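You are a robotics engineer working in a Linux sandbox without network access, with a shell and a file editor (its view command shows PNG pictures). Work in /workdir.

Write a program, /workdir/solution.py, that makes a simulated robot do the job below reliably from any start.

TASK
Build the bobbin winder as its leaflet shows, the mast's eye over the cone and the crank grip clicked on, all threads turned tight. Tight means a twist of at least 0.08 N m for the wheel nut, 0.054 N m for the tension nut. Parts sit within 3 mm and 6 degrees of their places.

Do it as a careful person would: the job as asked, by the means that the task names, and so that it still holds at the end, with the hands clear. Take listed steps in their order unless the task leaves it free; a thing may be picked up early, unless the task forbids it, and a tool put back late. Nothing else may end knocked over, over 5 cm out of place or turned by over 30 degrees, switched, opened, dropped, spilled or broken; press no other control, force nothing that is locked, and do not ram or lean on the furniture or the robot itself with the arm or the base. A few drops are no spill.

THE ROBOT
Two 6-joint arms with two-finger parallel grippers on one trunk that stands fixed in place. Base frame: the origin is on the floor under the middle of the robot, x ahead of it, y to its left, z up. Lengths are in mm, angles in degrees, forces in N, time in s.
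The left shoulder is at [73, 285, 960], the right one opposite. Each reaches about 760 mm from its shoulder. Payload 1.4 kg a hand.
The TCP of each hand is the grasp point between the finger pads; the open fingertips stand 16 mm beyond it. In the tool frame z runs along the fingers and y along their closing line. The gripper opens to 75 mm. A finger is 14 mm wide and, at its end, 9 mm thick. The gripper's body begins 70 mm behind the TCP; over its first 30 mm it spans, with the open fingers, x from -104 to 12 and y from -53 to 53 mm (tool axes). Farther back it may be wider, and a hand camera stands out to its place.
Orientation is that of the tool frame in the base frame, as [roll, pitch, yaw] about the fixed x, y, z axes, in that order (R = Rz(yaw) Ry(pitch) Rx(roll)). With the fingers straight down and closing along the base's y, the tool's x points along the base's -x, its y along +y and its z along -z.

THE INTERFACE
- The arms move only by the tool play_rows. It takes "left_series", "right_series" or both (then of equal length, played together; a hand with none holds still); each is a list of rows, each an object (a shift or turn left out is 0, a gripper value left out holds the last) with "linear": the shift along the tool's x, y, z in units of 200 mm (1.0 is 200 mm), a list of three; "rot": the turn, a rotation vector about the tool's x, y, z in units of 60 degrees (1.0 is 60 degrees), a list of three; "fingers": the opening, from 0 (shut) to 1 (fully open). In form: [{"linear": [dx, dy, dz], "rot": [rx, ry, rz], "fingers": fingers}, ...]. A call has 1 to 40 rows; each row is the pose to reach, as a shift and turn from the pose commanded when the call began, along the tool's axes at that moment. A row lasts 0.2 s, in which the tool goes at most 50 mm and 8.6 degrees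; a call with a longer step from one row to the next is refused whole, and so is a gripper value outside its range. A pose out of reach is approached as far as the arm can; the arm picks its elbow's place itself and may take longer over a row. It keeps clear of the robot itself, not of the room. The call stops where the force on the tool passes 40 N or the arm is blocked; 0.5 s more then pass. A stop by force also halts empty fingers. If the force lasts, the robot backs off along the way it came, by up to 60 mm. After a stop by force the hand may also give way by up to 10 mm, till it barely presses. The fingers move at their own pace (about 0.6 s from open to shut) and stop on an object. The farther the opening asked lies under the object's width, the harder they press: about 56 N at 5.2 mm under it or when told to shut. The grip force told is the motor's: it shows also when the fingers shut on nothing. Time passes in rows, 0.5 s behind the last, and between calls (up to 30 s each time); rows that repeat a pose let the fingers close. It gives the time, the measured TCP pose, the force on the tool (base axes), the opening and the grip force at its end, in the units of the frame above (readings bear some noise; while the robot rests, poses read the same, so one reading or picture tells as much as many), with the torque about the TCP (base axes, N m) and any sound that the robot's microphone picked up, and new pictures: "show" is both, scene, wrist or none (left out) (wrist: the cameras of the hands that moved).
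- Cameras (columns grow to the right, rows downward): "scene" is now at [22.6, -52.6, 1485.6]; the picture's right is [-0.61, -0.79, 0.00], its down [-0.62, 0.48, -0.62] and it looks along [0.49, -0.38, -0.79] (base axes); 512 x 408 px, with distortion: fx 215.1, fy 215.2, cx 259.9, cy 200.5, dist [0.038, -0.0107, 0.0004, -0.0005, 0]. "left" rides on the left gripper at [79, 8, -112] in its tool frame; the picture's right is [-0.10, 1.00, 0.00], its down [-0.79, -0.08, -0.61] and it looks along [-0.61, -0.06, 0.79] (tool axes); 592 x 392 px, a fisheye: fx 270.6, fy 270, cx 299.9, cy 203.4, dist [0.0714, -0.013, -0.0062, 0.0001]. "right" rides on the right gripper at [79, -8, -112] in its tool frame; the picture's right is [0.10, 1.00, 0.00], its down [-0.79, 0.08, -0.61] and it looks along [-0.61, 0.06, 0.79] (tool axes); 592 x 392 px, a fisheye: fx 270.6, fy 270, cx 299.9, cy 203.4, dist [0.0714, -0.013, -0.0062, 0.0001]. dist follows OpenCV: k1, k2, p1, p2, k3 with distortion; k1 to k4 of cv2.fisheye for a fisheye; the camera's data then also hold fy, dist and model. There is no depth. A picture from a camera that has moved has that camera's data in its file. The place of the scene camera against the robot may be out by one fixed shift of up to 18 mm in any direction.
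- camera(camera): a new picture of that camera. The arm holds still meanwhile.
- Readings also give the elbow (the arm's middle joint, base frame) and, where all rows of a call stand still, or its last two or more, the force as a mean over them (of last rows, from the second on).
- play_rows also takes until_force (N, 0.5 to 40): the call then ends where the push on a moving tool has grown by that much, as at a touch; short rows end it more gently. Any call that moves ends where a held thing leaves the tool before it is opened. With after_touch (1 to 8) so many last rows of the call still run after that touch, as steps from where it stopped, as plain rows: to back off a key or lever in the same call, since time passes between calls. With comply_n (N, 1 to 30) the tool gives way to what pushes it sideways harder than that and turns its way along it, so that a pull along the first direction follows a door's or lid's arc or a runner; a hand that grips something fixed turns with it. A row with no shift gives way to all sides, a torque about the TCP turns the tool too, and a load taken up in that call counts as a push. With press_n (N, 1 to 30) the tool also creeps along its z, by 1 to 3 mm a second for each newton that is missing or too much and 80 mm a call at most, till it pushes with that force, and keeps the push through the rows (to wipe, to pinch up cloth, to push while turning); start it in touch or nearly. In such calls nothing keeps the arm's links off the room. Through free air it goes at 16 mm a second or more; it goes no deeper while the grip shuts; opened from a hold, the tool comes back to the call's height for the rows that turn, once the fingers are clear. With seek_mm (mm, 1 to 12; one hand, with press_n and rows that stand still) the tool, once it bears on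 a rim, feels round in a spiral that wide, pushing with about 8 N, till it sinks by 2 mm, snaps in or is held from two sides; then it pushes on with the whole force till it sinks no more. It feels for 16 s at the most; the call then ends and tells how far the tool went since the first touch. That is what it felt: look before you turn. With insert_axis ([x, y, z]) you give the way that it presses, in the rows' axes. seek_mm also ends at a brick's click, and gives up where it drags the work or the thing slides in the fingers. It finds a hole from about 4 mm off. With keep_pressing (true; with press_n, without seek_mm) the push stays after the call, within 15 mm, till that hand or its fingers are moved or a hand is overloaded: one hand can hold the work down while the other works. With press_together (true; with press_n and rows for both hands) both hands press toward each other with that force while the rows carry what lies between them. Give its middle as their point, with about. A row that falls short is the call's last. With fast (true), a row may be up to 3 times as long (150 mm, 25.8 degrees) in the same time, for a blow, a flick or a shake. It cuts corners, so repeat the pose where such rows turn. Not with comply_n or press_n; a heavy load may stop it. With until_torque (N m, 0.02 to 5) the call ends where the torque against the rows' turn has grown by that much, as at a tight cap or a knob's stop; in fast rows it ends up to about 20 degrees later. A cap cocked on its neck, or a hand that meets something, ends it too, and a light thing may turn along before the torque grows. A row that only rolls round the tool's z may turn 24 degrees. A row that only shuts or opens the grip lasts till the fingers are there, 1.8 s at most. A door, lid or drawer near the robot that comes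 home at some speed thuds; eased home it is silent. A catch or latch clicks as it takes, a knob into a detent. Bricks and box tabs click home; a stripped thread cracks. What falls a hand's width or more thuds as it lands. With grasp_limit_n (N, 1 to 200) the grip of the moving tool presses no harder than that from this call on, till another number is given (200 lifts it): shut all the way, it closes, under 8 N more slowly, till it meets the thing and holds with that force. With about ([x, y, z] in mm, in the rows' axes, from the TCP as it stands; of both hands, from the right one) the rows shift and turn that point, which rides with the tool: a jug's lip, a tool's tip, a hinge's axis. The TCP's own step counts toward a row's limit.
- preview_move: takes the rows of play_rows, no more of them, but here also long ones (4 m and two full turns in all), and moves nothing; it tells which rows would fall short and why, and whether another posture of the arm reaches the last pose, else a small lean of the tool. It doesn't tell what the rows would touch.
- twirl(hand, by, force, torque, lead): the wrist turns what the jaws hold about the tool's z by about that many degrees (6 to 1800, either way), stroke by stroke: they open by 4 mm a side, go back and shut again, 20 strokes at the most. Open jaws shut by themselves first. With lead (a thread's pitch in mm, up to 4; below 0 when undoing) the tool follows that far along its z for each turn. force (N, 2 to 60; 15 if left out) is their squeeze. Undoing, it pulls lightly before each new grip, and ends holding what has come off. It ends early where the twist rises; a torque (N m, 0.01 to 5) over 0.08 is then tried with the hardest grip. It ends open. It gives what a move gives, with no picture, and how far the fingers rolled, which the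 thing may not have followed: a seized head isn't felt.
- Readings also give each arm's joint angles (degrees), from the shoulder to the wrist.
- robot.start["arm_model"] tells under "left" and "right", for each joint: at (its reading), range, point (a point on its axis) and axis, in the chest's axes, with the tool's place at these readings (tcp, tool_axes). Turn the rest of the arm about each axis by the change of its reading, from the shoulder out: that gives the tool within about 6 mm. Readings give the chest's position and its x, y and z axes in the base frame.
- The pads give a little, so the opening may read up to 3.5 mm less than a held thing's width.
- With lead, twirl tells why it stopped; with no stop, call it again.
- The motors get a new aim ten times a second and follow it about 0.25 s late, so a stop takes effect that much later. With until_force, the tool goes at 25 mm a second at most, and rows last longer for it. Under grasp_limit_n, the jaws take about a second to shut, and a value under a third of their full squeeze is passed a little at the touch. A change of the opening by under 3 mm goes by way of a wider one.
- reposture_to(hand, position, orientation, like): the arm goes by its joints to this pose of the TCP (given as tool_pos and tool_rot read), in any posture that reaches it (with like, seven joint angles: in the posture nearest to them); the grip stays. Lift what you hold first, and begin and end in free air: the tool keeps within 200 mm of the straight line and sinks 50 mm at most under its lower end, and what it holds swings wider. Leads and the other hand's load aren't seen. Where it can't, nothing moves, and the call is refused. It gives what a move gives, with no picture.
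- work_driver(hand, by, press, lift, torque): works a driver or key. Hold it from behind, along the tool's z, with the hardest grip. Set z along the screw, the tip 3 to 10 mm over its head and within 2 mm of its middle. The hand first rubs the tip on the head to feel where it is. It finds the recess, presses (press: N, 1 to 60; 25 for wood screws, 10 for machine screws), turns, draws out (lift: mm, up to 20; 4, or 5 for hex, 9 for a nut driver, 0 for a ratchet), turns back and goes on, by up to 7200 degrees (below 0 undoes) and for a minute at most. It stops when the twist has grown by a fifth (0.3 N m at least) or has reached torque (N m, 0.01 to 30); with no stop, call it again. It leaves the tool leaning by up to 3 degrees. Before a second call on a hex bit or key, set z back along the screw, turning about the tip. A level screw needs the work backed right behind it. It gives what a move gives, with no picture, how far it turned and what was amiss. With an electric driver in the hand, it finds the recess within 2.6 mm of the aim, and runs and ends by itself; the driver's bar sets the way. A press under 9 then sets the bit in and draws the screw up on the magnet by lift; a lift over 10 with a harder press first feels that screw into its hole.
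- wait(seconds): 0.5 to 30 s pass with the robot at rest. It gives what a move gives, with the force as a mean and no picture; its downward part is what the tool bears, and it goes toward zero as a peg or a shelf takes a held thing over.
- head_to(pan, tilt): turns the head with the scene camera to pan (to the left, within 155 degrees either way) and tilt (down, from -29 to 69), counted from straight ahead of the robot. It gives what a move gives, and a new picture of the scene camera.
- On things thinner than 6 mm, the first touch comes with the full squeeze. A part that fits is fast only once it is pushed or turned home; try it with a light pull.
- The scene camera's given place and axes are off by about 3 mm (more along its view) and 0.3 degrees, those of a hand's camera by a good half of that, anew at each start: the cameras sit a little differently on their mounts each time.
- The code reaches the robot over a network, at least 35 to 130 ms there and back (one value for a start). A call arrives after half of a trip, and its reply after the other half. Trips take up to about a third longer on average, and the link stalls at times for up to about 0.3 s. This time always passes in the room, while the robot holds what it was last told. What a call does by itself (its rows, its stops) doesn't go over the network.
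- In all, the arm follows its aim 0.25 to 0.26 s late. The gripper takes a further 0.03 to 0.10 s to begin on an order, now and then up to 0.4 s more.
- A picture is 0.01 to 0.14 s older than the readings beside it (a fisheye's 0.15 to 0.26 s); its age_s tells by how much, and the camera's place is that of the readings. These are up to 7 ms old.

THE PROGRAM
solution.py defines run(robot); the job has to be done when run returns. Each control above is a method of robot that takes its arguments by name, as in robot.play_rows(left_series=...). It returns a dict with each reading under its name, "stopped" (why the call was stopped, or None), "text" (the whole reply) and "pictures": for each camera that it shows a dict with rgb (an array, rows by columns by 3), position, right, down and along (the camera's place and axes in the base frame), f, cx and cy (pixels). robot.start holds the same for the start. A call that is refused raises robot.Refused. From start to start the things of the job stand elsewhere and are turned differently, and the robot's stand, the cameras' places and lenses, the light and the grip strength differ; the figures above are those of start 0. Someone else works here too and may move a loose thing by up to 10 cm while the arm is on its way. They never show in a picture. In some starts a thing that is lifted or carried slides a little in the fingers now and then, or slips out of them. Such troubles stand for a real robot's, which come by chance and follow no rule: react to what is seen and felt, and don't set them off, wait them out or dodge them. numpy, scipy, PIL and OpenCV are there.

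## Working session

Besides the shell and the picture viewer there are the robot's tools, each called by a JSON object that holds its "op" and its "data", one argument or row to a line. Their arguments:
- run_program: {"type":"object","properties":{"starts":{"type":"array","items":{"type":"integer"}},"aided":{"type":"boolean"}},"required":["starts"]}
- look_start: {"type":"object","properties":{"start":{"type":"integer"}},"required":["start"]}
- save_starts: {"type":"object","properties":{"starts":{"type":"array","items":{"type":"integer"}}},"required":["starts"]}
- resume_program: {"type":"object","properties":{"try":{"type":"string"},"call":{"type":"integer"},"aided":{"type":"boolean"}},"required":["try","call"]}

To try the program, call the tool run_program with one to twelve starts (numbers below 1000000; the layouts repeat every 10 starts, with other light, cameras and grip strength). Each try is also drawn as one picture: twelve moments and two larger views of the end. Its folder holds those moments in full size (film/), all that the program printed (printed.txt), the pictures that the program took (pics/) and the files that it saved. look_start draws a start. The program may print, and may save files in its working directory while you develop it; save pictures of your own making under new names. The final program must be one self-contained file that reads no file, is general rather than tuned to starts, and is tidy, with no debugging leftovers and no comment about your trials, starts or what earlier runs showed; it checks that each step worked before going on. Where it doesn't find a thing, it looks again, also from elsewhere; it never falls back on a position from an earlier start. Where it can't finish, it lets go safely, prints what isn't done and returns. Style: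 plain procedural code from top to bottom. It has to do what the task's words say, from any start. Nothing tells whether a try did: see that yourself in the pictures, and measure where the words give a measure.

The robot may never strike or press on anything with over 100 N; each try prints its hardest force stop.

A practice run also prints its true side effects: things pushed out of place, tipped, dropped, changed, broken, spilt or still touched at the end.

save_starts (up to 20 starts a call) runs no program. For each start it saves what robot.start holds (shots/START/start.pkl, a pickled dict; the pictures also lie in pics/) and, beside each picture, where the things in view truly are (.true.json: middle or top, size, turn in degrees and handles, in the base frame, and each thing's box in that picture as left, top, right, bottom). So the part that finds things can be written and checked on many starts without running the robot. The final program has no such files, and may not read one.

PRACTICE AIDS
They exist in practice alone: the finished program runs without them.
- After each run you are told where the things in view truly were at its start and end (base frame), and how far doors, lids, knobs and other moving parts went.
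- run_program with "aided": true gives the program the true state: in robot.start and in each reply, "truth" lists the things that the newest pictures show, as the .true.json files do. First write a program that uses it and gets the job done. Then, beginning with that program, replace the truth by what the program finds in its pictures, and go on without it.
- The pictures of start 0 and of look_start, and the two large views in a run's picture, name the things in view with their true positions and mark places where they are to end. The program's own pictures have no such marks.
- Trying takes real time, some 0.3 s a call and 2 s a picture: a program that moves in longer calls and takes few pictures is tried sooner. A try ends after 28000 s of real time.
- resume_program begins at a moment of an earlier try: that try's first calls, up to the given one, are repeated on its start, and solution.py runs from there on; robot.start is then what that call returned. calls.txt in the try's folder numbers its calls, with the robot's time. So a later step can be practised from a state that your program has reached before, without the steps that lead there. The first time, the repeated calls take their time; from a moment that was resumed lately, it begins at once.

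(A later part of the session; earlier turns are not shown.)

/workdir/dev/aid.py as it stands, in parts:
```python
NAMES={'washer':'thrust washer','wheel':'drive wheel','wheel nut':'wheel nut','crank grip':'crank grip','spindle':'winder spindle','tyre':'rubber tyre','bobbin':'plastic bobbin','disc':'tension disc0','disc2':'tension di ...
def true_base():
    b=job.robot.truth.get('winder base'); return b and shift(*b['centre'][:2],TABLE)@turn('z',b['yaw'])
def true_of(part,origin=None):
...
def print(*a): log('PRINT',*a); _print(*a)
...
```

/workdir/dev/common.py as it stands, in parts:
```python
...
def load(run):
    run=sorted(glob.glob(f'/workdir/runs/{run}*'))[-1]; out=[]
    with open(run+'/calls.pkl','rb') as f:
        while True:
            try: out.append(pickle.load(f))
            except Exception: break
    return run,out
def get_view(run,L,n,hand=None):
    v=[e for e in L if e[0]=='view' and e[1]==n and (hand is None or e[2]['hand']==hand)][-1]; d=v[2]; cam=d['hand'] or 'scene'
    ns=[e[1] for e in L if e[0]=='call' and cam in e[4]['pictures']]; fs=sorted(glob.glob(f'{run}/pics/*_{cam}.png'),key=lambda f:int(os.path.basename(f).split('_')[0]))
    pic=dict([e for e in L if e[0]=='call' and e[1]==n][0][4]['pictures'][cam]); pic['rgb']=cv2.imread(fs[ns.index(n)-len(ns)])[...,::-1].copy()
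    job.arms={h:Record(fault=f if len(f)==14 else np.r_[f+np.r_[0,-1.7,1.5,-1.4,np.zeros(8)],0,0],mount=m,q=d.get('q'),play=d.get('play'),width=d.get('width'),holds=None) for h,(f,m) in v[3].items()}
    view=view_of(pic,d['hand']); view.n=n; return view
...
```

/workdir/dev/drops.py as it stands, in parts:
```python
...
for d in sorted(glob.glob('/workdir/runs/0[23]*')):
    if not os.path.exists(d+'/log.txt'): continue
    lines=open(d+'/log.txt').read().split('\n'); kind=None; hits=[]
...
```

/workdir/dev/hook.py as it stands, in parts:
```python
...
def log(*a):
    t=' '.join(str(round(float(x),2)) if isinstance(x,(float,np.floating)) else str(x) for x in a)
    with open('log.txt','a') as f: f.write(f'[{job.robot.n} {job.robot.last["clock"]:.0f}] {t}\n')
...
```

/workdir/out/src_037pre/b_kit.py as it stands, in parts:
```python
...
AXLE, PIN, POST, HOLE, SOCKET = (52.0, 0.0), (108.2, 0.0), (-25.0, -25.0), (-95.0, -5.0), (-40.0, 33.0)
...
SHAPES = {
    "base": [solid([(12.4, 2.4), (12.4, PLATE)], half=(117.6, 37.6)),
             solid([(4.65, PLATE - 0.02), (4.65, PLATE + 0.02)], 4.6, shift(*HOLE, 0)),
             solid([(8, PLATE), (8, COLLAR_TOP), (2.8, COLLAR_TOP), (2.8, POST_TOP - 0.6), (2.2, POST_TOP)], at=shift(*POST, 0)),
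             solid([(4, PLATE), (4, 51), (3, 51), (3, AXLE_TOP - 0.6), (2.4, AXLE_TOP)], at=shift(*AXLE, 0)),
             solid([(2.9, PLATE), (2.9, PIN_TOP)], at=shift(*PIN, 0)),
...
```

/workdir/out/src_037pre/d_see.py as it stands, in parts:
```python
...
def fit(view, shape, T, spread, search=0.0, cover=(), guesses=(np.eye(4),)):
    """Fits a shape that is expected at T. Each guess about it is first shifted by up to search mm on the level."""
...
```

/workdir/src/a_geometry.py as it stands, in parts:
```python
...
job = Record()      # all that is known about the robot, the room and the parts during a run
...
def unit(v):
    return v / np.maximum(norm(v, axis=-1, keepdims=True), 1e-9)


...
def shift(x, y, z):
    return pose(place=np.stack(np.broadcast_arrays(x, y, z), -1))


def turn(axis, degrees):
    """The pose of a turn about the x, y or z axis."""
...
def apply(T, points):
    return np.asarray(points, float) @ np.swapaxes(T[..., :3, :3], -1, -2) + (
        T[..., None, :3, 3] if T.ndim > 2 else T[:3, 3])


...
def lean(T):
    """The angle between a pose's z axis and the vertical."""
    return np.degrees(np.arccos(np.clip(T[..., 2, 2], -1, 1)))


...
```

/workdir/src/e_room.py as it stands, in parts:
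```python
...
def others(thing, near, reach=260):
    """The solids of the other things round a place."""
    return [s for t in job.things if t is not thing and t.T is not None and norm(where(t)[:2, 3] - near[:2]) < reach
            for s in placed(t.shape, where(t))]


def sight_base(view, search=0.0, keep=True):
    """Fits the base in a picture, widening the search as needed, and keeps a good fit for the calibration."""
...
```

```bash
cd /workdir; cat src/d_see.py
```

```text
# ------------------------------------------------------------------ pictures

# Ridges of the +y finger that show in its hand's camera, from the pad outward.
FINGER_BACK = np.array([(5.9, 2.7, 14.7), (7.75, 6.4, -14.3), (8.4, 14.5, -35.3)])
FINGER_FRONT = np.array([(-6.4, 0, 14.7), (-17.1, 0, 2.7), (-34.6, 0, -24.3)])


def camera_pose(picture):
    left, _, right = np.linalg.svd(np.column_stack([picture["right"], picture["down"], picture["along"]]))
    return pose(left @ right, picture["position"])


def project(view, points):
    """Pixels of points that are given in the camera's frame."""
    lens, k = view.lens, view.lens["dist"]
    x, y, z = np.moveaxis(points, -1, 0)
    r = np.hypot(x, y) + 1e-9
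    if lens["model"] == "fisheye":
        angle = np.minimum(np.arctan2(r, z), 1.5)
        scale = angle * np.polyval([*k[::-1], 1], angle ** 2) / r
        x, y = x * scale, y * scale
    else:
        x, y = x / np.maximum(z, r / 1.8), y / np.maximum(z, r / 1.8)
        q = x * x + y * y
        scale = np.polyval([k[4], k[1], k[0], 1], q)
        x, y = x * scale + 2 * k[2] * x * y + k[3] * (q + 2 * x * x), y * scale + k[2] * (q + 2 * y * y) + 2 * k[3] * x * y
    return np.stack([x * lens["f"] + lens["cx"], y * lens["fy"] + lens["cy"]], -1)


def pixels(view, points):
    return project(view, apply(inv(view.T), points))


def rays(view, uv):
    """Directions in the base frame of these pixels."""
    lens = view.lens
    matrix = np.array([[lens["f"], 0, lens["cx"]], [0, lens["fy"], lens["cy"]], [0, 0, 1]])
    undistort = cv2.fisheye.undistortPoints if lens["model"] == "fisheye" else cv2.undistortPoints
    xy = undistort(np.array(uv, float).reshape(-1, 1, 2), matrix, np.array(lens["dist"], float))[:, 0]
    return unit(np.column_stack([xy, np.ones(len(xy))])) @ view.T[:3, :3].T


def at_height(view, uv, z):
    along = rays(view, uv)
    return view.T[:3, 3] + along * ((z - view.T[2, 3]) / np.minimum(along[:, 2:], -0.02))


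def sample(image, uv, smooth=cv2.INTER_LINEAR):
    """The image's values at these pixels; zero outside it."""
    flat = np.reshape(uv, (-1, 2)).astype(np.float32)
    padded = np.resize(flat, (len(flat) // 1024 + 1, 1024, 2))
    values = cv2.remap(image, padded, None, smooth).reshape(-1, *image.shape[2:])
    return values[:len(flat)].reshape(np.shape(uv)[:-1] + image.shape[2:])


def shown(view, uv):
    return sample(view.open, uv, cv2.INTER_NEAREST) > 0


def mount(hand, fault=None):
    """The camera's pose in the tool frame."""
    arm = job.arms[hand]
    return arm.mount @ motion((arm.fault if fault is None else fault)[..., 6:12])


def eye_of(view, fault=None):
    return tool_at(view.hand, view.q + bend(view.hand, view.q, view.play, fault), fault) @ mount(view.hand, fault)


def slopes_of(image):
    logs = cv2.GaussianBlur(np.log(image.astype(np.float32) + 20), (0, 0), 0.9)
    return cv2.Sobel(logs, -1, 1, 0) / 8, cv2.Sobel(logs, -1, 0, 1) / 8


def only_orange(view):
    """The view of how orange things are, in which light and shade make no edges."""
    r, _, b = np.moveaxis(view.rgb.astype(np.float32), 2, 0)
    image = np.dstack([60 + 250 * np.clip((r - b) / (r + b + 15), 0, 0.75), 150 + 0 * r, 150 + 0 * r])
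    return Record(**{**vars(view), "rgb": image, "slopes": slopes_of(image)})


def view_of(picture, hand=None):
    """A picture with its camera's pose and a mask of the pixels that the hand leaves open."""
    lens = {key: picture[key] for key in ("f", "fy", "cx", "cy", "dist", "model")}
    view = Record(rgb=picture["rgb"], slopes=slopes_of(picture["rgb"]), lens=lens, hand=hand, T=camera_pose(picture), maps={}, lines=None)
    view.open = np.zeros(view.rgb.shape[:2], np.uint8)
    view.open[3:-3, 3:-3] = 1
    if hand:
        arm = job.arms[hand]
        view.q, view.play, view.width = arm.q, arm.play, arm.width
        view.T = eye_of(view)
        rows, columns = np.indices(view.open.shape)
        view.open[np.hypot(columns - lens["cx"], rows - lens["cy"]) > 300] = 0
        hidden = np.zeros_like(view.open)
        hidden[272:, 125:475] = 1
        outline = np.vstack([[(6, 0, 15)], FINGER_BACK, [(8, 23, -48), (8, 26, -66), (-20, 20, -75), (-60, 0, -62)], FINGER_FRONT[::-1]])
        for side in (1, -1):
            finger = (outline + [0, arm.width / 2, 0]) * [1, side, 1]
            cv2.fillPoly(hidden, [project(view, apply(inv(mount(hand)), finger)).round().astype(np.int32)], 1)
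        view.open[cv2.dilate(hidden, np.ones((5, 5), np.uint8)) > 0] = 0
    return view


def look(hand):
    return view_of(job.robot.camera(camera=hand)["pictures"][hand], hand)


# ------------------------------------------------------------------ outlines

def circuit(s, gap):
    """Centres and outward directions of points round a solid."""
    a, b = s.half
    count = max(4, int(np.pi / 2 * s.r.max() / gap)) if s.r.max() > 1 else 1
    corners = np.array([(a, b), (-a, b), (-a, -b), (a, -b), (a, b)])
    centres, angles = [], []
    for k in range(4):
        straight = int(np.ceil(norm(corners[k + 1] - corners[k]) / gap))
        share = np.r_[np.zeros(count), (np.arange(straight) + 0.5) / max(straight, 1)]
        centres.append(corners[k] + share[:, None] * (corners[k + 1] - corners[k]))
        angles.append((k + np.r_[(np.arange(count) + 0.5) / count, np.ones(straight)]) * np.pi / 2)
    centres, angles = np.vstack(centres), np.concatenate(angles)
    return np.column_stack([centres, 0 * angles]), np.column_stack([np.cos(angles), np.sin(angles), 0 * angles])


def solid_edges(s, eye, gap):
    """Rows of place, tangent, outward direction and weight (1 for the outline, 0.5 for a ridge)."""
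    eye = apply(inv(s.T), eye)
    centres, out = circuit(s, gap)
    r, z = np.r_[s.bore, s.r, s.bore, s.bore], np.r_[s.z[0], s.z, s.z[-1], s.z[0]]
    dr, dz = np.diff(r), np.diff(z)
    length = np.hypot(dr, dz) + 1e-9
    nr, nz = dz / length, -dr / length
    facing = nr[:, None] * (np.sum((eye - centres) * out, 1) - r[:-1, None]) + nz[:, None] * (eye[2] - z[:-1, None])
    rows = []
    for i in range(1, len(r) - (1 if s.bore else 2)):
        below, above = facing[i - 1] > 0, facing[i] > 0
        if dr[i - 1] * dz[i] - dz[i - 1] * dr[i] > 0:
            sharp = nr[i - 1] * nr[i] + nz[i - 1] * nz[i] < 0.75
            rows.append(np.column_stack([centres + r[i] * out + z[i] * UP, np.cross(UP, out),
                                         unit((nr[i - 1] + nr[i]) * out + (nz[i - 1] + nz[i]) * UP),
                                         np.where(below != above, 1, 0.5)])[(below != above) | (below & sharp)])
    corner = abs(out[:, :2]).min(1) > 1e-6
    for i in np.flatnonzero(dz[:len(r) - 3] > 1.5):
        before, after = np.roll(facing[i], 1), np.roll(facing[i], -1)
        lines = [(out[k], centres[k], 0.5) for k in np.flatnonzero(corner & (before > 0) & (after > 0) & (r[i] < 1))]
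        for k in np.flatnonzero((facing[i] > 0) != (after > 0)):
            share, j = facing[i, k] / (facing[i, k] - after[k]), (k + 1) % len(out)
            lines.append((unit(out[k] + share * (out[j] - out[k])), centres[k if corner[k] else j], 1))
        for side, centre, weight in lines:
            count = int(length[i] / gap) + 1
            along = (np.arange(count)[:, None] + 0.5) / count
            rest = np.r_[unit(dr[i] * side + dz[i] * UP), nr[i] * side + nz[i] * UP, weight]
            rows.append(np.column_stack([centre + (r[i] + along * dr[i]) * side + (z[i] + along * dz[i]) * UP, np.tile(rest, (count, 1))]))
    E = np.vstack(rows)
    return np.column_stack([apply(s.T, E[:, :3]), E[:, 3:6] @ s.T[:3, :3].T, E[:, 6:9] @ s.T[:3, :3].T, E[:, 9]])


def hides(s, points, eye, grow=0.0):
    """Which points the solid hides from the eye."""
    back = inv(s.T)
    points = apply(back, points)
    way = apply(back, eye) - points
    way[abs(way) < 1e-6] = 1e-6
    wide = s.half + s.r.max() + grow
    a, b = (np.r_[-wide, s.z[0] - grow] - points) / way, (np.r_[wide, s.z[-1] + grow] - points) / way
    enter, leave = np.maximum(np.minimum(a, b).max(1), 0), np.minimum(np.maximum(a, b).min(1), 1)
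    hit = leave > enter
    if hit.any():
        share = enter[hit, None] + (leave - enter)[hit, None] * (np.arange(24) + 0.5) / 24
        inside = points[hit, None] + share[..., None] * way[hit, None]
        radius = norm(np.maximum(abs(inside[..., :2]) - s.half, 0), axis=-1)
        hit[hit] = ((radius < np.interp(inside[..., 2], s.z, s.r) + grow) & (radius >= s.bore - grow)).any(1)
    return hit


def outline(view, shape, T, cover=()):
    """The edges of a shape at T that neither it nor the solids in cover hide, in the shape's frame."""
    eye = apply(inv(T), view.T[:3, 3])
    gap = np.clip(norm(eye) / 130, 1, 3)
    E = np.vstack([solid_edges(s, eye, gap * (2.5 if s.half.max() > 20 else 1)) for s in shape if s.shows])
    for s in shape:
        E = E[~hides(s, E[:, :3] + 0.3 * E[:, 6:9] + 0.3 * unit(eye - E[:, :3]), eye)]
    for s in cover:
        E = E[~hides(s, apply(T, E[:, :3] + 2.5 * unit(eye - E[:, :3])), view.T[:3, 3], 0.8)]
    return E


def in_picture(view, E, T):
    """Pixels and outward normals of edge points."""
    seen = inv(view.T) @ T
    uv, ahead, outside = project(view, apply(seen, E[:, :3] + 0.1 * np.array([0 * E[:, :3], E[:, 3:6], E[:, 6:9]])))
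    normal = unit(ahead - uv)[:, ::-1] * [1, -1]
    return uv, normal * np.where(np.sum(normal * (outside - uv), 1) < 0, -1, 1)[:, None]


def nearest_edges(image, uv, normal, reach):
    """Distance along each normal to the likeliest edge in the picture, and that edge's contrast."""
    offsets = np.arange(-reach - 1, reach + 1.01, 0.5)
    colours = sample(image, uv[:, None] + offsets[:, None] * normal[:, None], cv2.INTER_CUBIC)
    slope = norm(colours[:, 2:] - colours[:, :-2], axis=2)
    contrast = (slope / (colours[:, 1:-1].mean(2) + 25))[:, 1:-1]
    contrast = contrast * ((slope[:, 1:-1] >= slope[:, :-2]) & (slope[:, 1:-1] > slope[:, 2:]))
    best = np.argmax(np.clip(contrast, 0, 0.15) ** 0.5 * np.exp(-0.5 * (offsets[2:-2] / (0.6 * reach)) ** 2), 1)
    i = np.arange(len(uv))
    a, b, c = slope[i, best], slope[i, best + 1], slope[i, best + 2]
    return offsets[best + 2] + 0.25 * np.clip((a - c) / np.minimum(a - 2 * b + c, -1e-6), -1, 1), contrast[i, best]


def fit_edges(view, edges_at, T, spread, reaches, expected=None):
    """Fits edges to the picture from the pose T on. spread is the doubt about the expected pose.

    Gives the pose, what the picture tells about it (info), the share of edges that were met
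    (score) and their number.
    """
    image, expected, grown = view.rgb.astype(np.float32), T if expected is None else expected, 0.0
    prior = np.zeros((7, 7))
    prior[:6, :6], prior[6, 6] = inv(spread) if np.ndim(spread) == 2 else np.diag(1 / np.square(spread)), 1 / 0.3 ** 2
    for reach in reaches:
        E, uv, normal = edges_at(T)
        if len(E) < 8:
            return Record(T=expected, info=np.zeros((6, 6)), score=0.0, count=0, view=view)
        offset, contrast = nearest_edges(image, uv, normal, reach)
        offset = offset - grown
        met = np.clip(contrast / 0.06, 0, 1) ** 2 / (1 + (offset / (0.3 * reach + 0.2)) ** 2) ** 2
        moved = project(view, apply(inv(view.T) @ T, E[:, :3] + 0.05 * np.eye(3)[:, None]))
        slopes = np.sum((moved - uv) * normal, -1).T / 0.05
        J = np.column_stack([np.radians(np.cross(E[:, :3], slopes)), slopes, np.ones(len(E))])
        weight = met * E[:, 9] / (0.45 * reach) ** 2
        info = J.T @ (J * weight[:, None])
        step = np.linalg.solve(info + prior, J.T @ (weight * offset) - prior @ np.r_[step_of(inv(expected) @ T), grown])
        T, grown = T @ motion(step[:6]), grown + step[6]
    info = info[:6, :6] - np.outer(info[6, :6], info[6, :6]) / (info[6, 6] + prior[6, 6])
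    return Record(T=T, info=info, score=np.average(met, weights=E[:, 9]), count=len(E), view=view)


def visible_edges(view, shape, T, cover):
    E = outline(view, shape, T, cover)
    uv, normal = in_picture(view, E, T)
    keep = shown(view, uv)
    return E[keep], uv[keep], normal[keep]


def outline_strength(view, shape, T, poses, cover):
    """How strongly the picture shows the outline that the shape has at T, when it is moved to each of these poses."""
    E, _, normal = visible_edges(view, shape, T, cover)
    if len(E) <= 8:
        return np.zeros(len(poses))
    some = slice(None, None, len(E) // 110 + 1)
    places = pixels(view, apply(poses, E[some, :3]))
    across = sample(view.slopes[0], places) * normal[some, :1] + sample(view.slopes[1], places) * normal[some, 1:]
    return (np.minimum(norm(across, axis=-1), 0.1) * shown(view, places)) @ E[some, 9] / E[some, 9].sum()


def fit(view, shape, T, spread, search=0.0, cover=(), guesses=(np.eye(4),)):
    """Fits a shape that is expected at T. Each guess about it is first shifted by up to search mm on the level."""
    starts, distance = [(0, T)], norm(T[:3, 3] - view.T[:3, 3])
    reaches = (7, 5, 4, 3, 3, 2, 2) if len(guesses) > 1 else (4, 3, 3, 2, 2)
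    if shape is SHAPES["cone"] and norm((T - view.T)[:2, 3]) > 0.35 * distance:
        view, shape, reaches = only_orange(view), WINDING, (9, 6, 4, 3, 2, 2)
    if search:
        grid = np.arange(0, search + 0.1, distance / 200)
        grid = np.r_[-grid[:0:-1], grid]
        shifts = np.stack(np.meshgrid(grid, grid, [0]), -1).reshape(-1, 3)
        for start in T @ np.array(guesses):
            scores = outline_strength(view, shape, start, pose(place=shifts) @ start, cover)
            scores *= 1 - 0.2 * (norm(shifts, axis=1) / search) ** 2
            for _ in range(max(3 // len(guesses), 1) if scores.any() else 0):
                best = shifts[np.argmax(scores)]
                starts.append((scores.max(), shift(*best) @ start))
                scores[norm(shifts - best, axis=1) < distance / 70] = 0
    starts.sort(key=lambda start: -start[0])
    return max((fit_edges(view, lambda at: visible_edges(view, shape, at, cover), start, spread, reaches, T)
                for rating, start in starts[:4] if rating >= 0.8 * starts[0][0]), key=lambda found: found.score)


def leaning(views, shape, T, most, cover):
    """The pose T, leaned about its foot by up to most degrees to where the pictures show the shape best."""
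    tips = np.stack(np.meshgrid(*[np.linspace(-1, 1, 25)] * 2), -1).reshape(-1, 2)
    tips = tips[norm(tips, axis=1) <= 1]
    poses = T @ motion(np.pad(most * tips, ((0, 0), (0, 4))))
    scores = sum(outline_strength(view, shape, T, poses, cover) for view in views)
    return poses[np.argmax((scores + 0.001) * (1 - 0.1 * norm(tips, axis=1)))]


def fit_fingers(view):
    rows = []
    for ridge, out in ((FINGER_BACK, (0, 1, 0)), (FINGER_FRONT, (-1, -1, 0))):
        for a, b in zip(ridge, ridge[1:]):
            points = a + np.linspace(0.08, 0.92, 12)[:, None] * (b - a) + [0, view.width / 2, 0]
            rows.append(np.column_stack([points, np.tile(np.r_[unit(b - a), out, 1], (12, 1))]))
    E = np.vstack(rows)
    E = np.vstack([E, E * [1, -1, 1, 1, -1, 1, 1, -1, 1, 1]])
    return fit_edges(view, lambda at: (E, *in_picture(view, E, at)), view.T @ inv(mount(view.hand)),
                     (0.3, 0.3, 0.3, 2, 2, 2), (8, 6, 4, 3, 2, 2))


# ------------------------------------------------------------------ calibration

def remember(found, site=None):
    """Keeps a fit for the calibration: of a thing that stands at this site, or of the hand's own fingers."""
    view = found.view
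    doubt = np.array([0.15, 0.15, 0.15, 0.6, 0.6, 0.6] if site else [0.1, 0.1, 0.1, 0.5, 0.5, 0.5])
    weight = found.info - found.info @ np.linalg.solve(found.info + np.diag(doubt ** -2), found.info)
    job.sightings.append(Record(hand=view.hand, q=view.q, play=view.play, seen=inv(view.T) @ found.T,
                                weight=weight, site=site, slopes=None))


def sighting_miss(s, fault):
    if s.site is None:
        return step_of(mount(s.hand, fault) @ s.seen)
    return step_of(inv(s.site.T) @ eye_of(s, fault) @ s.seen)


def calibrate():
    """Adjusts both arms' faults, and the sites, to all sightings."""
    sites, size = list({id(s.site): s.site for s in job.sightings if s.site}.values()), len(USUAL_FAULT)
    column = {id(site): 2 * size + 3 * i for i, site in enumerate(sites)}
    prior = np.r_[np.tile(FAULT_SPREAD, 2), np.full(3 * len(sites), 30.0)] ** -2
    for _ in range(3):
        info = np.diag(prior)
        pull = prior * np.concatenate([USUAL_FAULT - job.arms[hand].fault for hand in HANDS] + [np.zeros(3 * len(sites))])
        for s in job.sightings:
            fault = job.arms[s.hand].fault
            miss = sighting_miss(s, fault)
            if s.slopes is None:
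                s.slopes = (sighting_miss(s, fault + 0.01 * np.eye(size)) - miss).T / 0.01
            J, used = s.slopes, size * HANDS.index(s.hand) + np.arange(size)
            if s.site:
                J, used = np.column_stack([J, -np.eye(6)[:, 2:5]]), np.r_[used, column[id(s.site)] + np.arange(3)]
            weight = s.weight / (1 + miss @ s.weight @ miss / 20)
            info[np.ix_(used, used)] += J.T @ weight @ J
            pull[used] -= J.T @ weight @ miss
        step = np.linalg.solve(info, pull)
        for i, hand in enumerate(HANDS):
            job.arms[hand].fault = job.arms[hand].fault + step[size * i:size * (i + 1)]
        for site in sites:
            site.T = site.T @ motion(np.r_[0, 0, step[column[id(site)]:][:3], 0])
```

```bash
cd /workdir; cat dev/common.py; cat dev/pics.py; RAW=1 SC=0.8 COLS=3 python dev/pics.py 037_start176:638,656,660,846,849,852 && echo ok
```

```text
import sys,glob,pickle,time,os
for f in sorted(glob.glob('/workdir/src/*.py')): exec(compile(open(f).read(),f,'exec'),globals())
np.set_printoptions(precision=2,suppress=True,linewidth=200)
def canvas(view,sc=2,g=.7):
    im=cv2.resize(view.rgb[...,::-1],None,fx=sc,fy=sc,interpolation=cv2.INTER_CUBIC); return (255*(im/255.)**g).astype(np.uint8)
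def dots(im,uv,sc,col=(0,255,0),r=12):
    for p in np.reshape(uv,(-1,2)):
        if abs(p).max()<2000: cv2.circle(im,tuple(np.round(((p+.5)*sc-.5)*16).astype(int)),r,col,-1,cv2.LINE_AA,4)
def draw(im,view,shape,T,sc,col=(0,255,0),cover=(),r=12): dots(im,visible_edges(view,shape,T,cover)[1],sc,col,r)
def sheet(ims,cols,name='/workdir/out/a.png'):
    H=max(i.shape[0] for i in ims);W=max(i.shape[1] for i in ims)
    ims=[np.pad(i,((0,H-i.shape[0]),(0,W-i.shape[1]),(0,0))) for i in ims]
    while len(ims)%cols: ims.append(ims[0]*0)
    cv2.imwrite(name,np.vstack([np.hstack(ims[i:i+cols]) for i in range(0,len(ims),cols)]))
def label(im,t,at=(3,14),col=(0,255,255)):
    im=np.ascontiguousarray(im); cv2.putText(im,str(t),tuple(map(int,at)),0,.45,col,1,cv2.LINE_AA); return im
def load(run):
    run=sorted(glob.glob(f'/workdir/runs/{run}*'))[-1]; out=[]
    with open(run+'/calls.pkl','rb') as f:
        while True:
            try: out.append(pickle.load(f))
            except Exception: break
    return run,out
def get_view(run,L,n,hand=None):
    v=[e for e in L if e[0]=='view' and e[1]==n and (hand is None or e[2]['hand']==hand)][-1]; d=v[2]; cam=d['hand'] or 'scene'
    ns=[e[1] for e in L if e[0]=='call' and cam in e[4]['pictures']]; fs=sorted(glob.glob(f'{run}/pics/*_{cam}.png'),key=lambda f:int(os.path.basename(f).split('_')[0]))
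    pic=dict([e for e in L if e[0]=='call' and e[1]==n][0][4]['pictures'][cam]); pic['rgb']=cv2.imread(fs[ns.index(n)-len(ns)])[...,::-1].copy()
    job.arms={h:Record(fault=f if len(f)==14 else np.r_[f+np.r_[0,-1.7,1.5,-1.4,np.zeros(8)],0,0],mount=m,q=d.get('q'),play=d.get('play'),width=d.get('width'),holds=None) for h,(f,m) in v[3].items()}
    view=view_of(pic,d['hand']); view.n=n; return view
def reading(r,h): return pose(Rotation.from_euler('xyz',r[h+'_tool_rot'],degrees=True).as_matrix(),r[h+'_tool_pos'])
def crop(v,shape,T,p,half=13,size=220,raw=False,cover=(),more=()):
    c=pixels(v,apply(T,p)); d=norm(apply(T,p)-v.T[:3,3]); hp=half*270/d; sc=size/2/hp
    M=np.array([[sc,0,size/2-sc*c[0]],[0,sc,size/2-sc*c[1]]]); im=cv2.warpAffine(v.rgb[...,::-1],M,(size,size),flags=cv2.INTER_CUBIC).astype(float)
    lo,hi=np.percentile(im,[1,98]); im=(255*np.clip((im-lo*.6)/(hi-lo*.6+1),0,1)**.8).astype(np.uint8)
    if not raw:
        for (sh,TT,cv),col in zip([(shape,T,cover)]+list(more),[(0,0,255),(0,255,0),(255,255,0),(255,0,255)]*9):
            for u in visible_edges(v,sh,TT,cv)[1]:
                if abs(M@np.r_[u,1]).max()<2000: cv2.circle(im,tuple(np.round((M@np.r_[u,1])*16).astype(int)),13,col,-1,cv2.LINE_AA,4)
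    return im[::-1,::-1].copy()
def dimfit(make,P,free,items,spread,iters=4,prior=1.5):
    """items: records with view,T,cover. Gauss-Newton on the shape's numbers with poses free."""
    from scipy.spatial import cKDTree
    P=dict(P); P0=dict(P)
    for it in range(iters):
        H=np.eye(len(free))/prior**2; g=np.array([(P0[k]-P[k])/prior**2 for k in free]); sc=[]
        for m in items:
            v=m.view; T0=getattr(m,'T0',m.T); f=fit_edges(v,lambda at:visible_edges(v,make(P),at,m.cover),m.T,spread,(3,2,2),T0); m.T=f.T; m.score=f.score; sc.append(f.score)
            E,uv,nn=visible_edges(v,make(P),m.T,m.cover)
            if len(E)<10: continue
            reach=3 if it<iters-2 else 2
            off,con=nearest_edges(v.rgb.astype(np.float32),uv,nn,reach); w=np.clip(con/.06,0,1)**2/(1+(off/(.3*reach+.2))**2)**2*E[:,9]
            moved=project(v,apply(inv(v.T)@m.T,E[:,:3]+.05*np.eye(3)[:,None])); sl=np.sum((moved-uv)*nn,-1).T/.05
            Jp=np.column_stack([np.radians(np.cross(E[:,:3],sl)),sl]); Jd=[]
            for k in free:
                E2=outline(v,make({**P,k:P[k]+.05}),m.T); d,i=cKDTree(np.c_[E2[:,:3],E2[:,6:9]*2]).query(np.c_[E[:,:3],E[:,6:9]*2]); dd=E2[i,:3]-E[:,:3]; dd-=np.sum(dd*E[:,3:6],1,keepdims=True)*E[:,3:6]
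                Jd.append(np.where(norm(dd,axis=1)<.08,np.sum(dd*sl,1)/.05,0))
            Jd=np.array(Jd).T; A=Jp.T@(Jp*w[:,None])+np.diag(1/np.square(spread)); B=Jp.T@(Jd*w[:,None])
            H+=Jd.T@(Jd*w[:,None])-B.T@np.linalg.solve(A,B); g+=Jd.T@(w*off)-B.T@np.linalg.solve(A,Jp.T@(w*off)-step_of(inv(T0)@m.T)/np.square(spread))
        st=np.linalg.solve(H,g)
        for k,s in zip(free,st): P[k]+=float(np.clip(1.3*s,-1,1))
    print('score',np.round(np.mean(sc),3),len(items),{k:(round(P[k],2),round(float(s),2)) for k,s in zip(free,np.sqrt(np.diag(inv(H))))})
    return P
def plot(series,W=330,H=330,title=''):
    im=np.full((H,W,3),255,np.uint8); P=np.vstack([np.c_[x,y] for x,y in series]); lo,hi=P.min(0),P.max(0); hi=np.maximum(hi,lo+1e-6)
    f=lambda p:np.c_[20+(p[:,0]-lo[0])/(hi[0]-lo[0])*(W-30),H-20-(p[:,1]-lo[1])/(hi[1]-lo[1])*(H-40)].astype(np.int32)
    for v in (0,):
        cv2.polylines(im,[f(np.array([[lo[0],v],[hi[0],v]])),f(np.array([[v,lo[1]],[v,hi[1]]]))],False,(200,200,200))
    for (x,y),c in zip(series,[(200,0,0),(0,0,200),(0,150,0),(150,0,150),(0,130,200)]*5):
        u=f(np.c_[x,y]); cv2.polylines(im,[u],False,c,1,cv2.LINE_AA)
        for p in u: cv2.circle(im,tuple(map(int,p)),2,c,-1)
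    return label(im,f'{title} x {lo[0]:.1f}..{hi[0]:.1f} y {lo[1]:.2f}..{hi[1]:.2f}',col=(0,0,0))
# pics.py run:n,n ... : raw pictures with the last held fit
exec(open('/workdir/dev/common.py').read())
ims=[]; sc=float(os.environ.get('SC',1))
for arg in sys.argv[1:]:
    r,ns=arg.split(':'); run,L=load(r); allv=[e[1] for e in L if e[0]=='view']
    for n in map(int,ns.split(',')):
        n=min(allv,key=lambda m:abs(m-n)); v=get_view(run,L,n); im=canvas(v,sc,.8); txt=''
        fs=[e for e in L if e[0]=='fit' and e[1]==n and isinstance(e[2],str)]; best={}
        for e in fs:
            if e[2] not in best or e[5]>=best[e[2]][5]: best[e[2]]=e
        for (k,e),col in zip(best.items(),[(0,255,0),(0,0,255),(255,255,0),(255,0,255)]*5):
            v.T=e[7]; txt+=f' {k} {e[5]:.2f}/{e[6]}'
            if not os.environ.get('RAW'): draw(im,v,SHAPES[k],e[4],sc,col,e[8],9)
        ims.append(label(im[::-1,::-1] if os.environ.get('FLIP') else im,f'{r[-2:]}:{n}{txt}'))
sheet(ims,int(os.environ.get('COLS',3)))
ok
```

View /workdir/out/a.png

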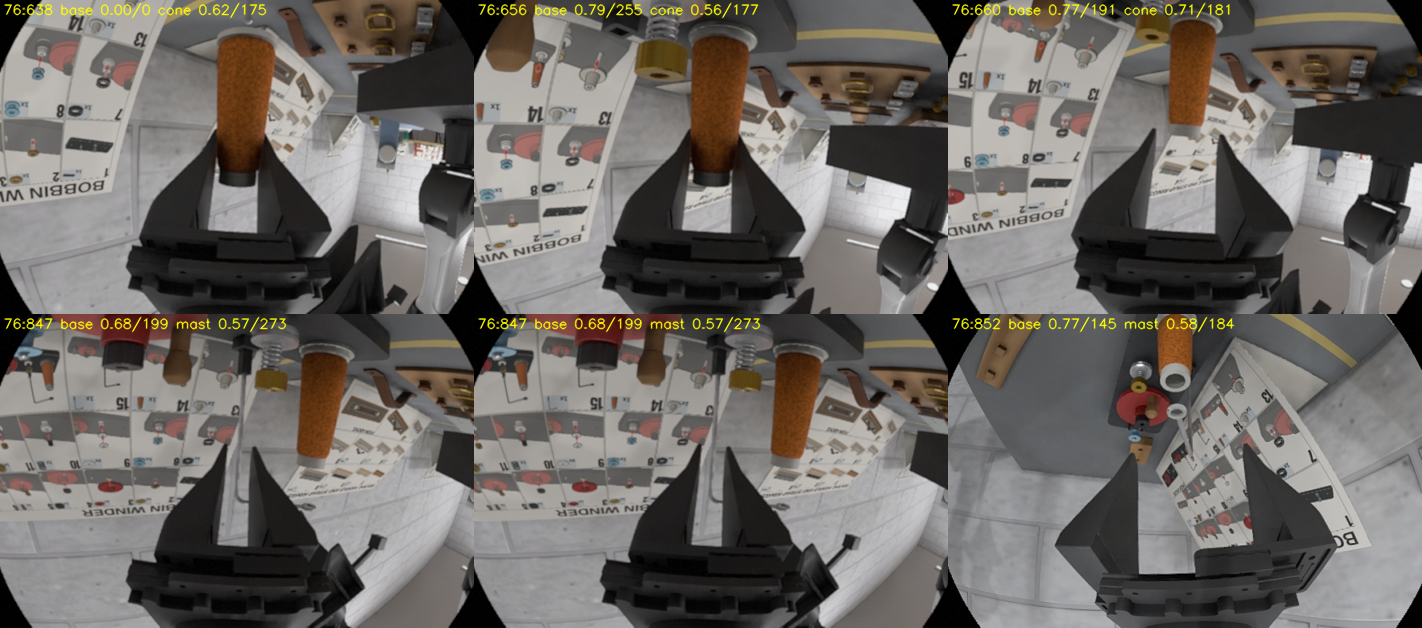

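```bash
cd /workdir; cat > dev/t17.py <<'EOF'
exec(open('/workdir/dev/common.py').read())
import re
rows=[]
for d in sorted(glob.glob('/workdir/runs/03[3-7]_start*')):
    lg=open(d+'/log.txt').read(); m=re.findall(r'\[(\d+) \d+\] RESULT cone True',lg)
    if not m or 'RESULT seat True' not in lg: continue
    n0=int(m[-1]); ck=glob.glob(f'{d}/ckpt_{n0}.pkl')
    if not ck: continue
    try: st,truth=pickle.load(open(ck[0],'rb'))
    except Exception as e: print(d,e); continue
    run,L=load(os.path.basename(d)); vars(job).update(st)
    for t in job.things: t.shape=SHAPES[t.kind]
    cone=[t for t in job.things if t.kind=='cone'][0]; job.things=[t for t in job.things if t.kind!='mast']
    for e in L:
        if e[0]=='view' and e[1]>=n0 and e[2]['hand']:
            tr=[c for c in L if c[0]=='call' and c[1]==e[1]][0][4].get('truth',[]); tr={t['name']:t for t in tr}
            if not all(k in tr for k in('winding cone','cone seat','winder base')): continue
            rest=job.base.T@shift(*HOLE,24); eye=e[2]['T'][:3,3]; dist=norm(eye-rest[:3,3])
            if dist>380: continue
            v=get_view(run,L,e[1],e[2]['hand']); b=sight_base(v,keep=False)
            if b.score<.5 or b.count<60: continue
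            v.T=job.base.T@inv(b.T)@v.T
            true=apply(turn('z',-tr['winder base']['yaw']),np.subtract(tr['winding cone']['centre'],tr['cone seat']['centre']))[:2]
            ray=unit(apply(inv(rest),v.T[:3,3])); cover=others(cone,rest[:3,3]); out=[]
            for doubt in((1,1,1.5,3,3,1),(.3,.3,1.5,4,4,.3)):
                f=fit(v,cone.shape,rest,doubt,0,cover); err=(inv(rest)@f.T@shift(0,0,47))[:2,3]-true; h=unit(ray[:2]); out+=[f.score,f.count,err@h,err@[-h[1],h[0]]]
            rows.append([int(d[-3:]),e[1]-n0,np.degrees(np.arcsin(ray[2])),dist,b.count,*true,*out])
pickle.dump(rows,open('/workdir/out/t17.pkl','wb'))
R=np.array(rows); print(len(R))
for lo,hi in((0,20),(20,30),(30,40),(40,55),(55,70),(70,91)):
    for first in (1,0):
        s=R[(R[:,2]>=lo)&(R[:,2]<hi)&((R[:,1]==0)==first)&(R[:,7]>.42)&(R[:,8]>60)]
        if len(s): print(lo,hi,'first' if first else 'later',len(s),'mean',s[:,[7,9,10,11,13,14]].mean(0).round(2),'sd',s[:,[9,10,13,14]].std(0).round(2))
print(R[R[:,0]==176].round(1))
EOF
timeout 550 python dev/t17.py
```

```text
722
0 20 later 103 mean [ 0.74 -1.03  0.01  0.72 -1.21  0.02] sd [1.08 0.71 1.3  0.7 ]
20 30 first 3 mean [ 0.72 -0.79  0.25  0.71 -1.22  0.25] sd [0.2  0.42 0.14 0.42]
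20 30 later 121 mean [ 0.77 -1.16 -0.17  0.76 -1.3  -0.17] sd [0.96 0.58 0.95 0.58]
30 40 first 12 mean [ 0.73 -0.65 -0.01  0.72 -1.24 -0.01] sd [0.64 0.55 0.51 0.55]
30 40 later 72 mean [ 0.72 -1.48  0.21  0.71 -1.54  0.21] sd [0.7  0.69 0.72 0.7 ]
40 55 first 8 mean [ 0.66 -0.06 -0.21  0.62 -0.36 -0.2 ] sd [0.5  0.77 0.47 0.8 ]
40 55 later 81 mean [ 0.61 -0.82 -0.05  0.57 -1.19 -0.02] sd [0.95 0.57 0.96 0.55]
55 70 first 7 mean [ 0.58 -0.87 -0.13  0.53 -1.1  -0.1 ] sd [0.49 0.28 0.55 0.31]
55 70 later 40 mean [ 0.64 -0.21 -0.05  0.6  -0.35 -0.05] sd [0.6  0.59 0.61 0.59]
70 91 later 100 mean [0.62 0.12 0.41 0.57 0.13 0.39] sd [0.61 0.65 0.61 0.64]
[[176.    0.   28.  200.7 192.    2.9  -1.2   0.7 181.   -1.1  -0.2   0.7 181.   -1.3  -0.2]
 [176.   51.   42.8 300.7  72.    2.9  -1.2   0.    0.   -2.9  -1.3   0.    0.   -2.9  -1.3]
 [176.   54.   40.  172.5  72.    2.9  -1.2   0.    0.   -1.7  -2.7   0.    0.   -1.7  -2.7]
 [176.   57.   22.1 372.2 160.    2.9  -1.2   0.8  98.   -2.2  -0.4   0.8 102.   -1.7  -0.4]
 [176.   60.   32.6 333.8  68.    2.9  -1.2   0.8  34.   -1.3  -0.2   0.8  34.   -1.1  -0.2]
 [176.   71.   75.3 254.2 296.    2.9  -1.2   0.3 268.   -2.8  -0.9   0.3 270.   -2.7  -0.9]
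 [176.   74.   33.  294.7  61.    2.9  -1.2   0.    0.   -3.1  -0.7   0.    0.   -3.1  -0.7]
 [176.   82.   79.2 246.4 262.    2.9  -1.2   0.3 150.   -2.9  -1.4   0.3 151.   -3.   -1.4]
 [176.   85.   39.3 321.6  84.    2.9  -1.2   0.    0.   -2.8  -1.5   0.    0.   -2.8  -1.5]
 [176.   91.   29.8 220.8  72.    2.9  -1.2   0.    0.   -1.7  -2.7   0.    0.   -1.7  -2.7]
 [176.  102.   34.4 307.2 105.    2.9  -1.2   0.    0.   -3.1  -0.7   0.    0.   -3.1  -0.7]
 [176.  105.   74.8 252.3 301.    2.9  -1.2   0.4 269.   -2.5  -1.    0.4 270.   -2.7  -0.9]
 [176.  116.   60.1 261.1 325.    2.9  -1.2   0.6 145.   -0.1  -0.5   0.5 145.   -0.2  -0.6]
 [176.  122.   28.  355.2 121.    2.9  -1.2   0.9  21.   -1.3  -0.3   0.9  21.   -1.   -0.3]
 [176.  125.   36.7 184.   62.    2.9  -1.2   0.    0.   -2.1  -2.4   0.    0.   -2.1  -2.4]
 [176.  171.   50.3 289.7 166.    2.9  -1.2   0.6 127.   -0.2   0.    0.6 127.   -0.6   0.2]
 [176.  173.   20.9 168.  229.    2.9  -1.2   0.8 214.   -0.4  -0.3   0.7 214.   -0.4  -0.3]
 [176.  174.   50.3 289.7 166.    2.9  -1.2   0.6 127.   -0.4  -0.1   0.6 127.   -0.8   0.1]
 [176.  176.   20.  167.7 250.    2.9  -1.2   0.8 210.   -1.5   1.    0.8 207.   -1.4   1. ]
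 [176.  177.   50.3 289.6 166.    2.9  -1.2   0.6 127.   -0.7  -0.    0.5 127.   -1.2   0.1]
 [176.  183.   50.3 289.2 166.    2.9  -1.2   0.6 127.   -0.7  -0.3   0.5 127.   -1.1  -0.2]
 [176.  187.   17.9 199.8 246.    2.9  -1.2   0.8 176.   -0.6  -0.2   0.7 176.   -0.7  -0.2]
 [176.  192.   62.4 264.2 146.    2.9  -1.2   0.6 126.   -0.7  -0.1   0.5 125.   -0.6  -0.2]]
```

```bash
cd /workdir; cat > dev/t18.py <<'EOF'
exec(open('/workdir/dev/common.py').read())
import re
items=[]
for d in sorted(glob.glob('/workdir/runs/03[3-7]_start*')):
    lg=open(d+'/log.txt').read(); m=re.findall(r'\[(\d+) \d+\] RESULT cone True',lg)
    if not m or 'RESULT seat True' not in lg: continue
    n0=int(m[-1]); ck=glob.glob(f'{d}/ckpt_{n0}.pkl')
    if not ck: continue
    st,truth=pickle.load(open(ck[0],'rb')); run,L=load(os.path.basename(d)); vars(job).update(st)
    for t in job.things: t.shape=SHAPES[t.kind]
    cone=[t for t in job.things if t.kind=='cone'][0]; job.things=[t for t in job.things if t.kind!='mast']
    nl=int(re.findall(r'\[(\d+) \d+\]   cone lowered True',lg)[-1])
    for e in L:
        if e[0]=='view' and (e[1] in (nl,n0) or e[1]>n0) and e[2]['hand']:
            tr=[c for c in L if c[0]=='call' and c[1]==e[1]][0][4].get('truth',[]); tr={t['name']:t for t in tr}
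            if not all(k in tr for k in('winding cone','cone seat','winder base')): continue
            rest=job.base.T@shift(*HOLE,24); eye=e[2]['T'][:3,3]; dist=norm(eye-rest[:3,3])
            if dist>300 or (e[1]>n0 and (e[1]%3 or np.degrees(np.arcsin((eye-rest[:3,3])[2]/dist))<50)): continue
            v=get_view(run,L,e[1],e[2]['hand']); b=sight_base(v,keep=False)
            if b.score<.5 or b.count<25: continue
            raw=v.T; v.T=job.base.T@inv(b.T)@v.T
            true=apply(turn('z',-tr['winder base']['yaw']),np.subtract(tr['winding cone']['centre'],tr['cone seat']['centre']))[:2]
            ray=unit(apply(inv(rest),v.T[:3,3])); h=unit(ray[:2]); kind='held' if e[1]==nl else 'first' if e[1]==n0 else 'top'
            if kind=='held':
                f=[x for x in L if x[0]=='fit' and x[1]==nl and x[2]=='cone'][-1]; T=job.base.T@inv(b.T)@f[4]; err=(inv(rest)@T@shift(0,0,47))[:2,3]-true; foot=(inv(rest)@T)[:3,3]
                print(d[-3:],'el',round(np.degrees(np.arcsin(ray[2]))),'d',round(dist),'base',b.count,'sc',round(f[5],2),'err',round(err@h,1),round(err@[-h[1],h[0]],1),'z',foot[2].round(1),'lean',lean(T).round(1),'true',true.round(1))
            v.maps={}; items.append(Record(kind=kind,v=Record(**{k:x for k,x in vars(v).items() if k!='slopes'}),rest=rest,true=true,h=h,cover=others(cone,rest[:3,3]),el=np.degrees(np.arcsin(ray[2])),run=d[-3:]))
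pickle.dump(items,open('/workdir/out/t18.pkl','wb')); print(len(items))
EOF
timeout 550 python dev/t18.py
```

```text
120 el 51 d 189 base 522 sc 0.68 err 0.8 -0.7 z 1.5 lean 0.4 true [0.1 1. ]
122 el 29 d 161 base 222 sc 0.63 err -0.2 -0.5 z 1.6 lean 0.9 true [0. 0.]
124 el 24 d 157 base 372 sc 0.71 err -0.8 -0.9 z -0.5 lean 0.5 true [ 0.7 -0.7]
125 el 28 d 161 base 449 sc 0.69 err -0.8 1.6 z 1.9 lean 0.1 true [-0.7 -0.7]
126 el 28 d 162 base 315 sc 0.56 err 0.7 -1.1 z 2.9 lean 0.2 true [1.2 2.9]
129 el 35 d 174 base 280 sc 0.67 err 0.4 1.1 z 0.9 lean 0.5 true [0. 0.]
130 el 49 d 192 base 510 sc 0.71 err 0.1 -0.7 z 0.6 lean 0.2 true [ 0.9 -1.1]
132 el 29 d 163 base 227 sc 0.65 err 1.4 0.8 z 0.8 lean 0.4 true [-1.6 -1.3]
134 el 24 d 153 base 371 sc 0.64 err 0.6 -0.3 z -0.2 lean 0.4 true [-0.8  2.1]
136 el 28 d 159 base 314 sc 0.7 err 0.9 -1.3 z 2.3 lean 0.9 true [0.6 0.8]
139 el 36 d 173 base 256 sc 0.72 err 0.2 0.0 z 1.2 lean 0.1 true [0.7 0.7]
146 el 29 d 163 base 300 sc 0.68 err 1.0 -0.0 z 1.2 lean 0.3 true [-0.6 -0.8]
150 el 50 d 189 base 282 sc 0.68 err 0.8 -1.1 z 0.7 lean 0.6 true [0.1 1. ]
151 el 36 d 171 base 204 sc 0.71 err 0.2 -0.4 z 0.8 lean 0.3 true [0.8 0.6]
152 el 28 d 166 base 110 sc 0.74 err 0.3 -0.7 z 0.9 lean 0.8 true [-0.6  0.8]
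153 el 40 d 174 base 170 sc 0.72 err 0.2 0.0 z 0.3 lean 0.2 true [-1.  1.]
154 el 54 d 200 base 169 sc 0.56 err -1.1 -1.1 z 1.9 lean 0.1 true [ 0.1 -1.4]
155 el 29 d 160 base 197 sc 0.74 err 0.9 -0.5 z 0.8 lean 0.2 true [-0.7  0.7]
156 el 28 d 163 base 98 sc 0.66 err 1.7 -1.9 z 0.4 lean 0.8 true [ 0.8 -0.6]
157 el 53 d 194 base 333 sc 0.59 err 0.1 -0.2 z 0.2 lean 0.1 true [ 0.3 -1. ]
158 el 47 d 187 base 300 sc 0.63 err 0.0 0.6 z 1.2 lean 0.2 true [-0.6  0.8]
159 el 37 d 170 base 68 sc 0.75 err 1.0 -1.6 z 3.2 lean 0.6 true [-2.1 -0.7]
163 el 70 d 189 base 417 sc 0.76 err 1.2 1.8 z 2.7 lean 0.3 true [0. 0.]
164 el 54 d 197 base 394 sc 0.57 err -0.8 -0.1 z 1.2 lean 0.5 true [0. 0.]
172 el 29 d 158 base 84 sc 0.68 err 0.6 -0.0 z 0.6 lean 0.2 true [-0.8 -0.6]
174 el 54 d 196 base 192 sc 0.6 err -0.5 -0.7 z 0.9 lean 0.4 true [0. 0.]
176 el 24 d 157 base 254 sc 0.56 err -2.2 -1.1 z -1.1 lean 0.3 true [ 2.9 -1.2]
177 el 54 d 193 base 335 sc 0.64 err -0.0 -0.2 z 2.1 lean 0.5 true [1.  0.3]
178 el 49 d 192 base 295 sc 0.64 err 0.1 -1.5 z 0.5 lean 0.1 true [ 1.4 -0.2]
179 el 35 d 173 base 108 sc 0.67 err 0.3 0.3 z -0.4 lean 0.3 true [-0.7  0.7]
186 el 24 d 154 base 227 sc 0.68 err 1.4 0.4 z 0.9 lean 0.3 true [-0.6 -0.8]
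187 el 54 d 199 base 320 sc 0.66 err -1.1 -0.6 z 1.4 lean 0.5 true [-0.3  1. ]
130
```

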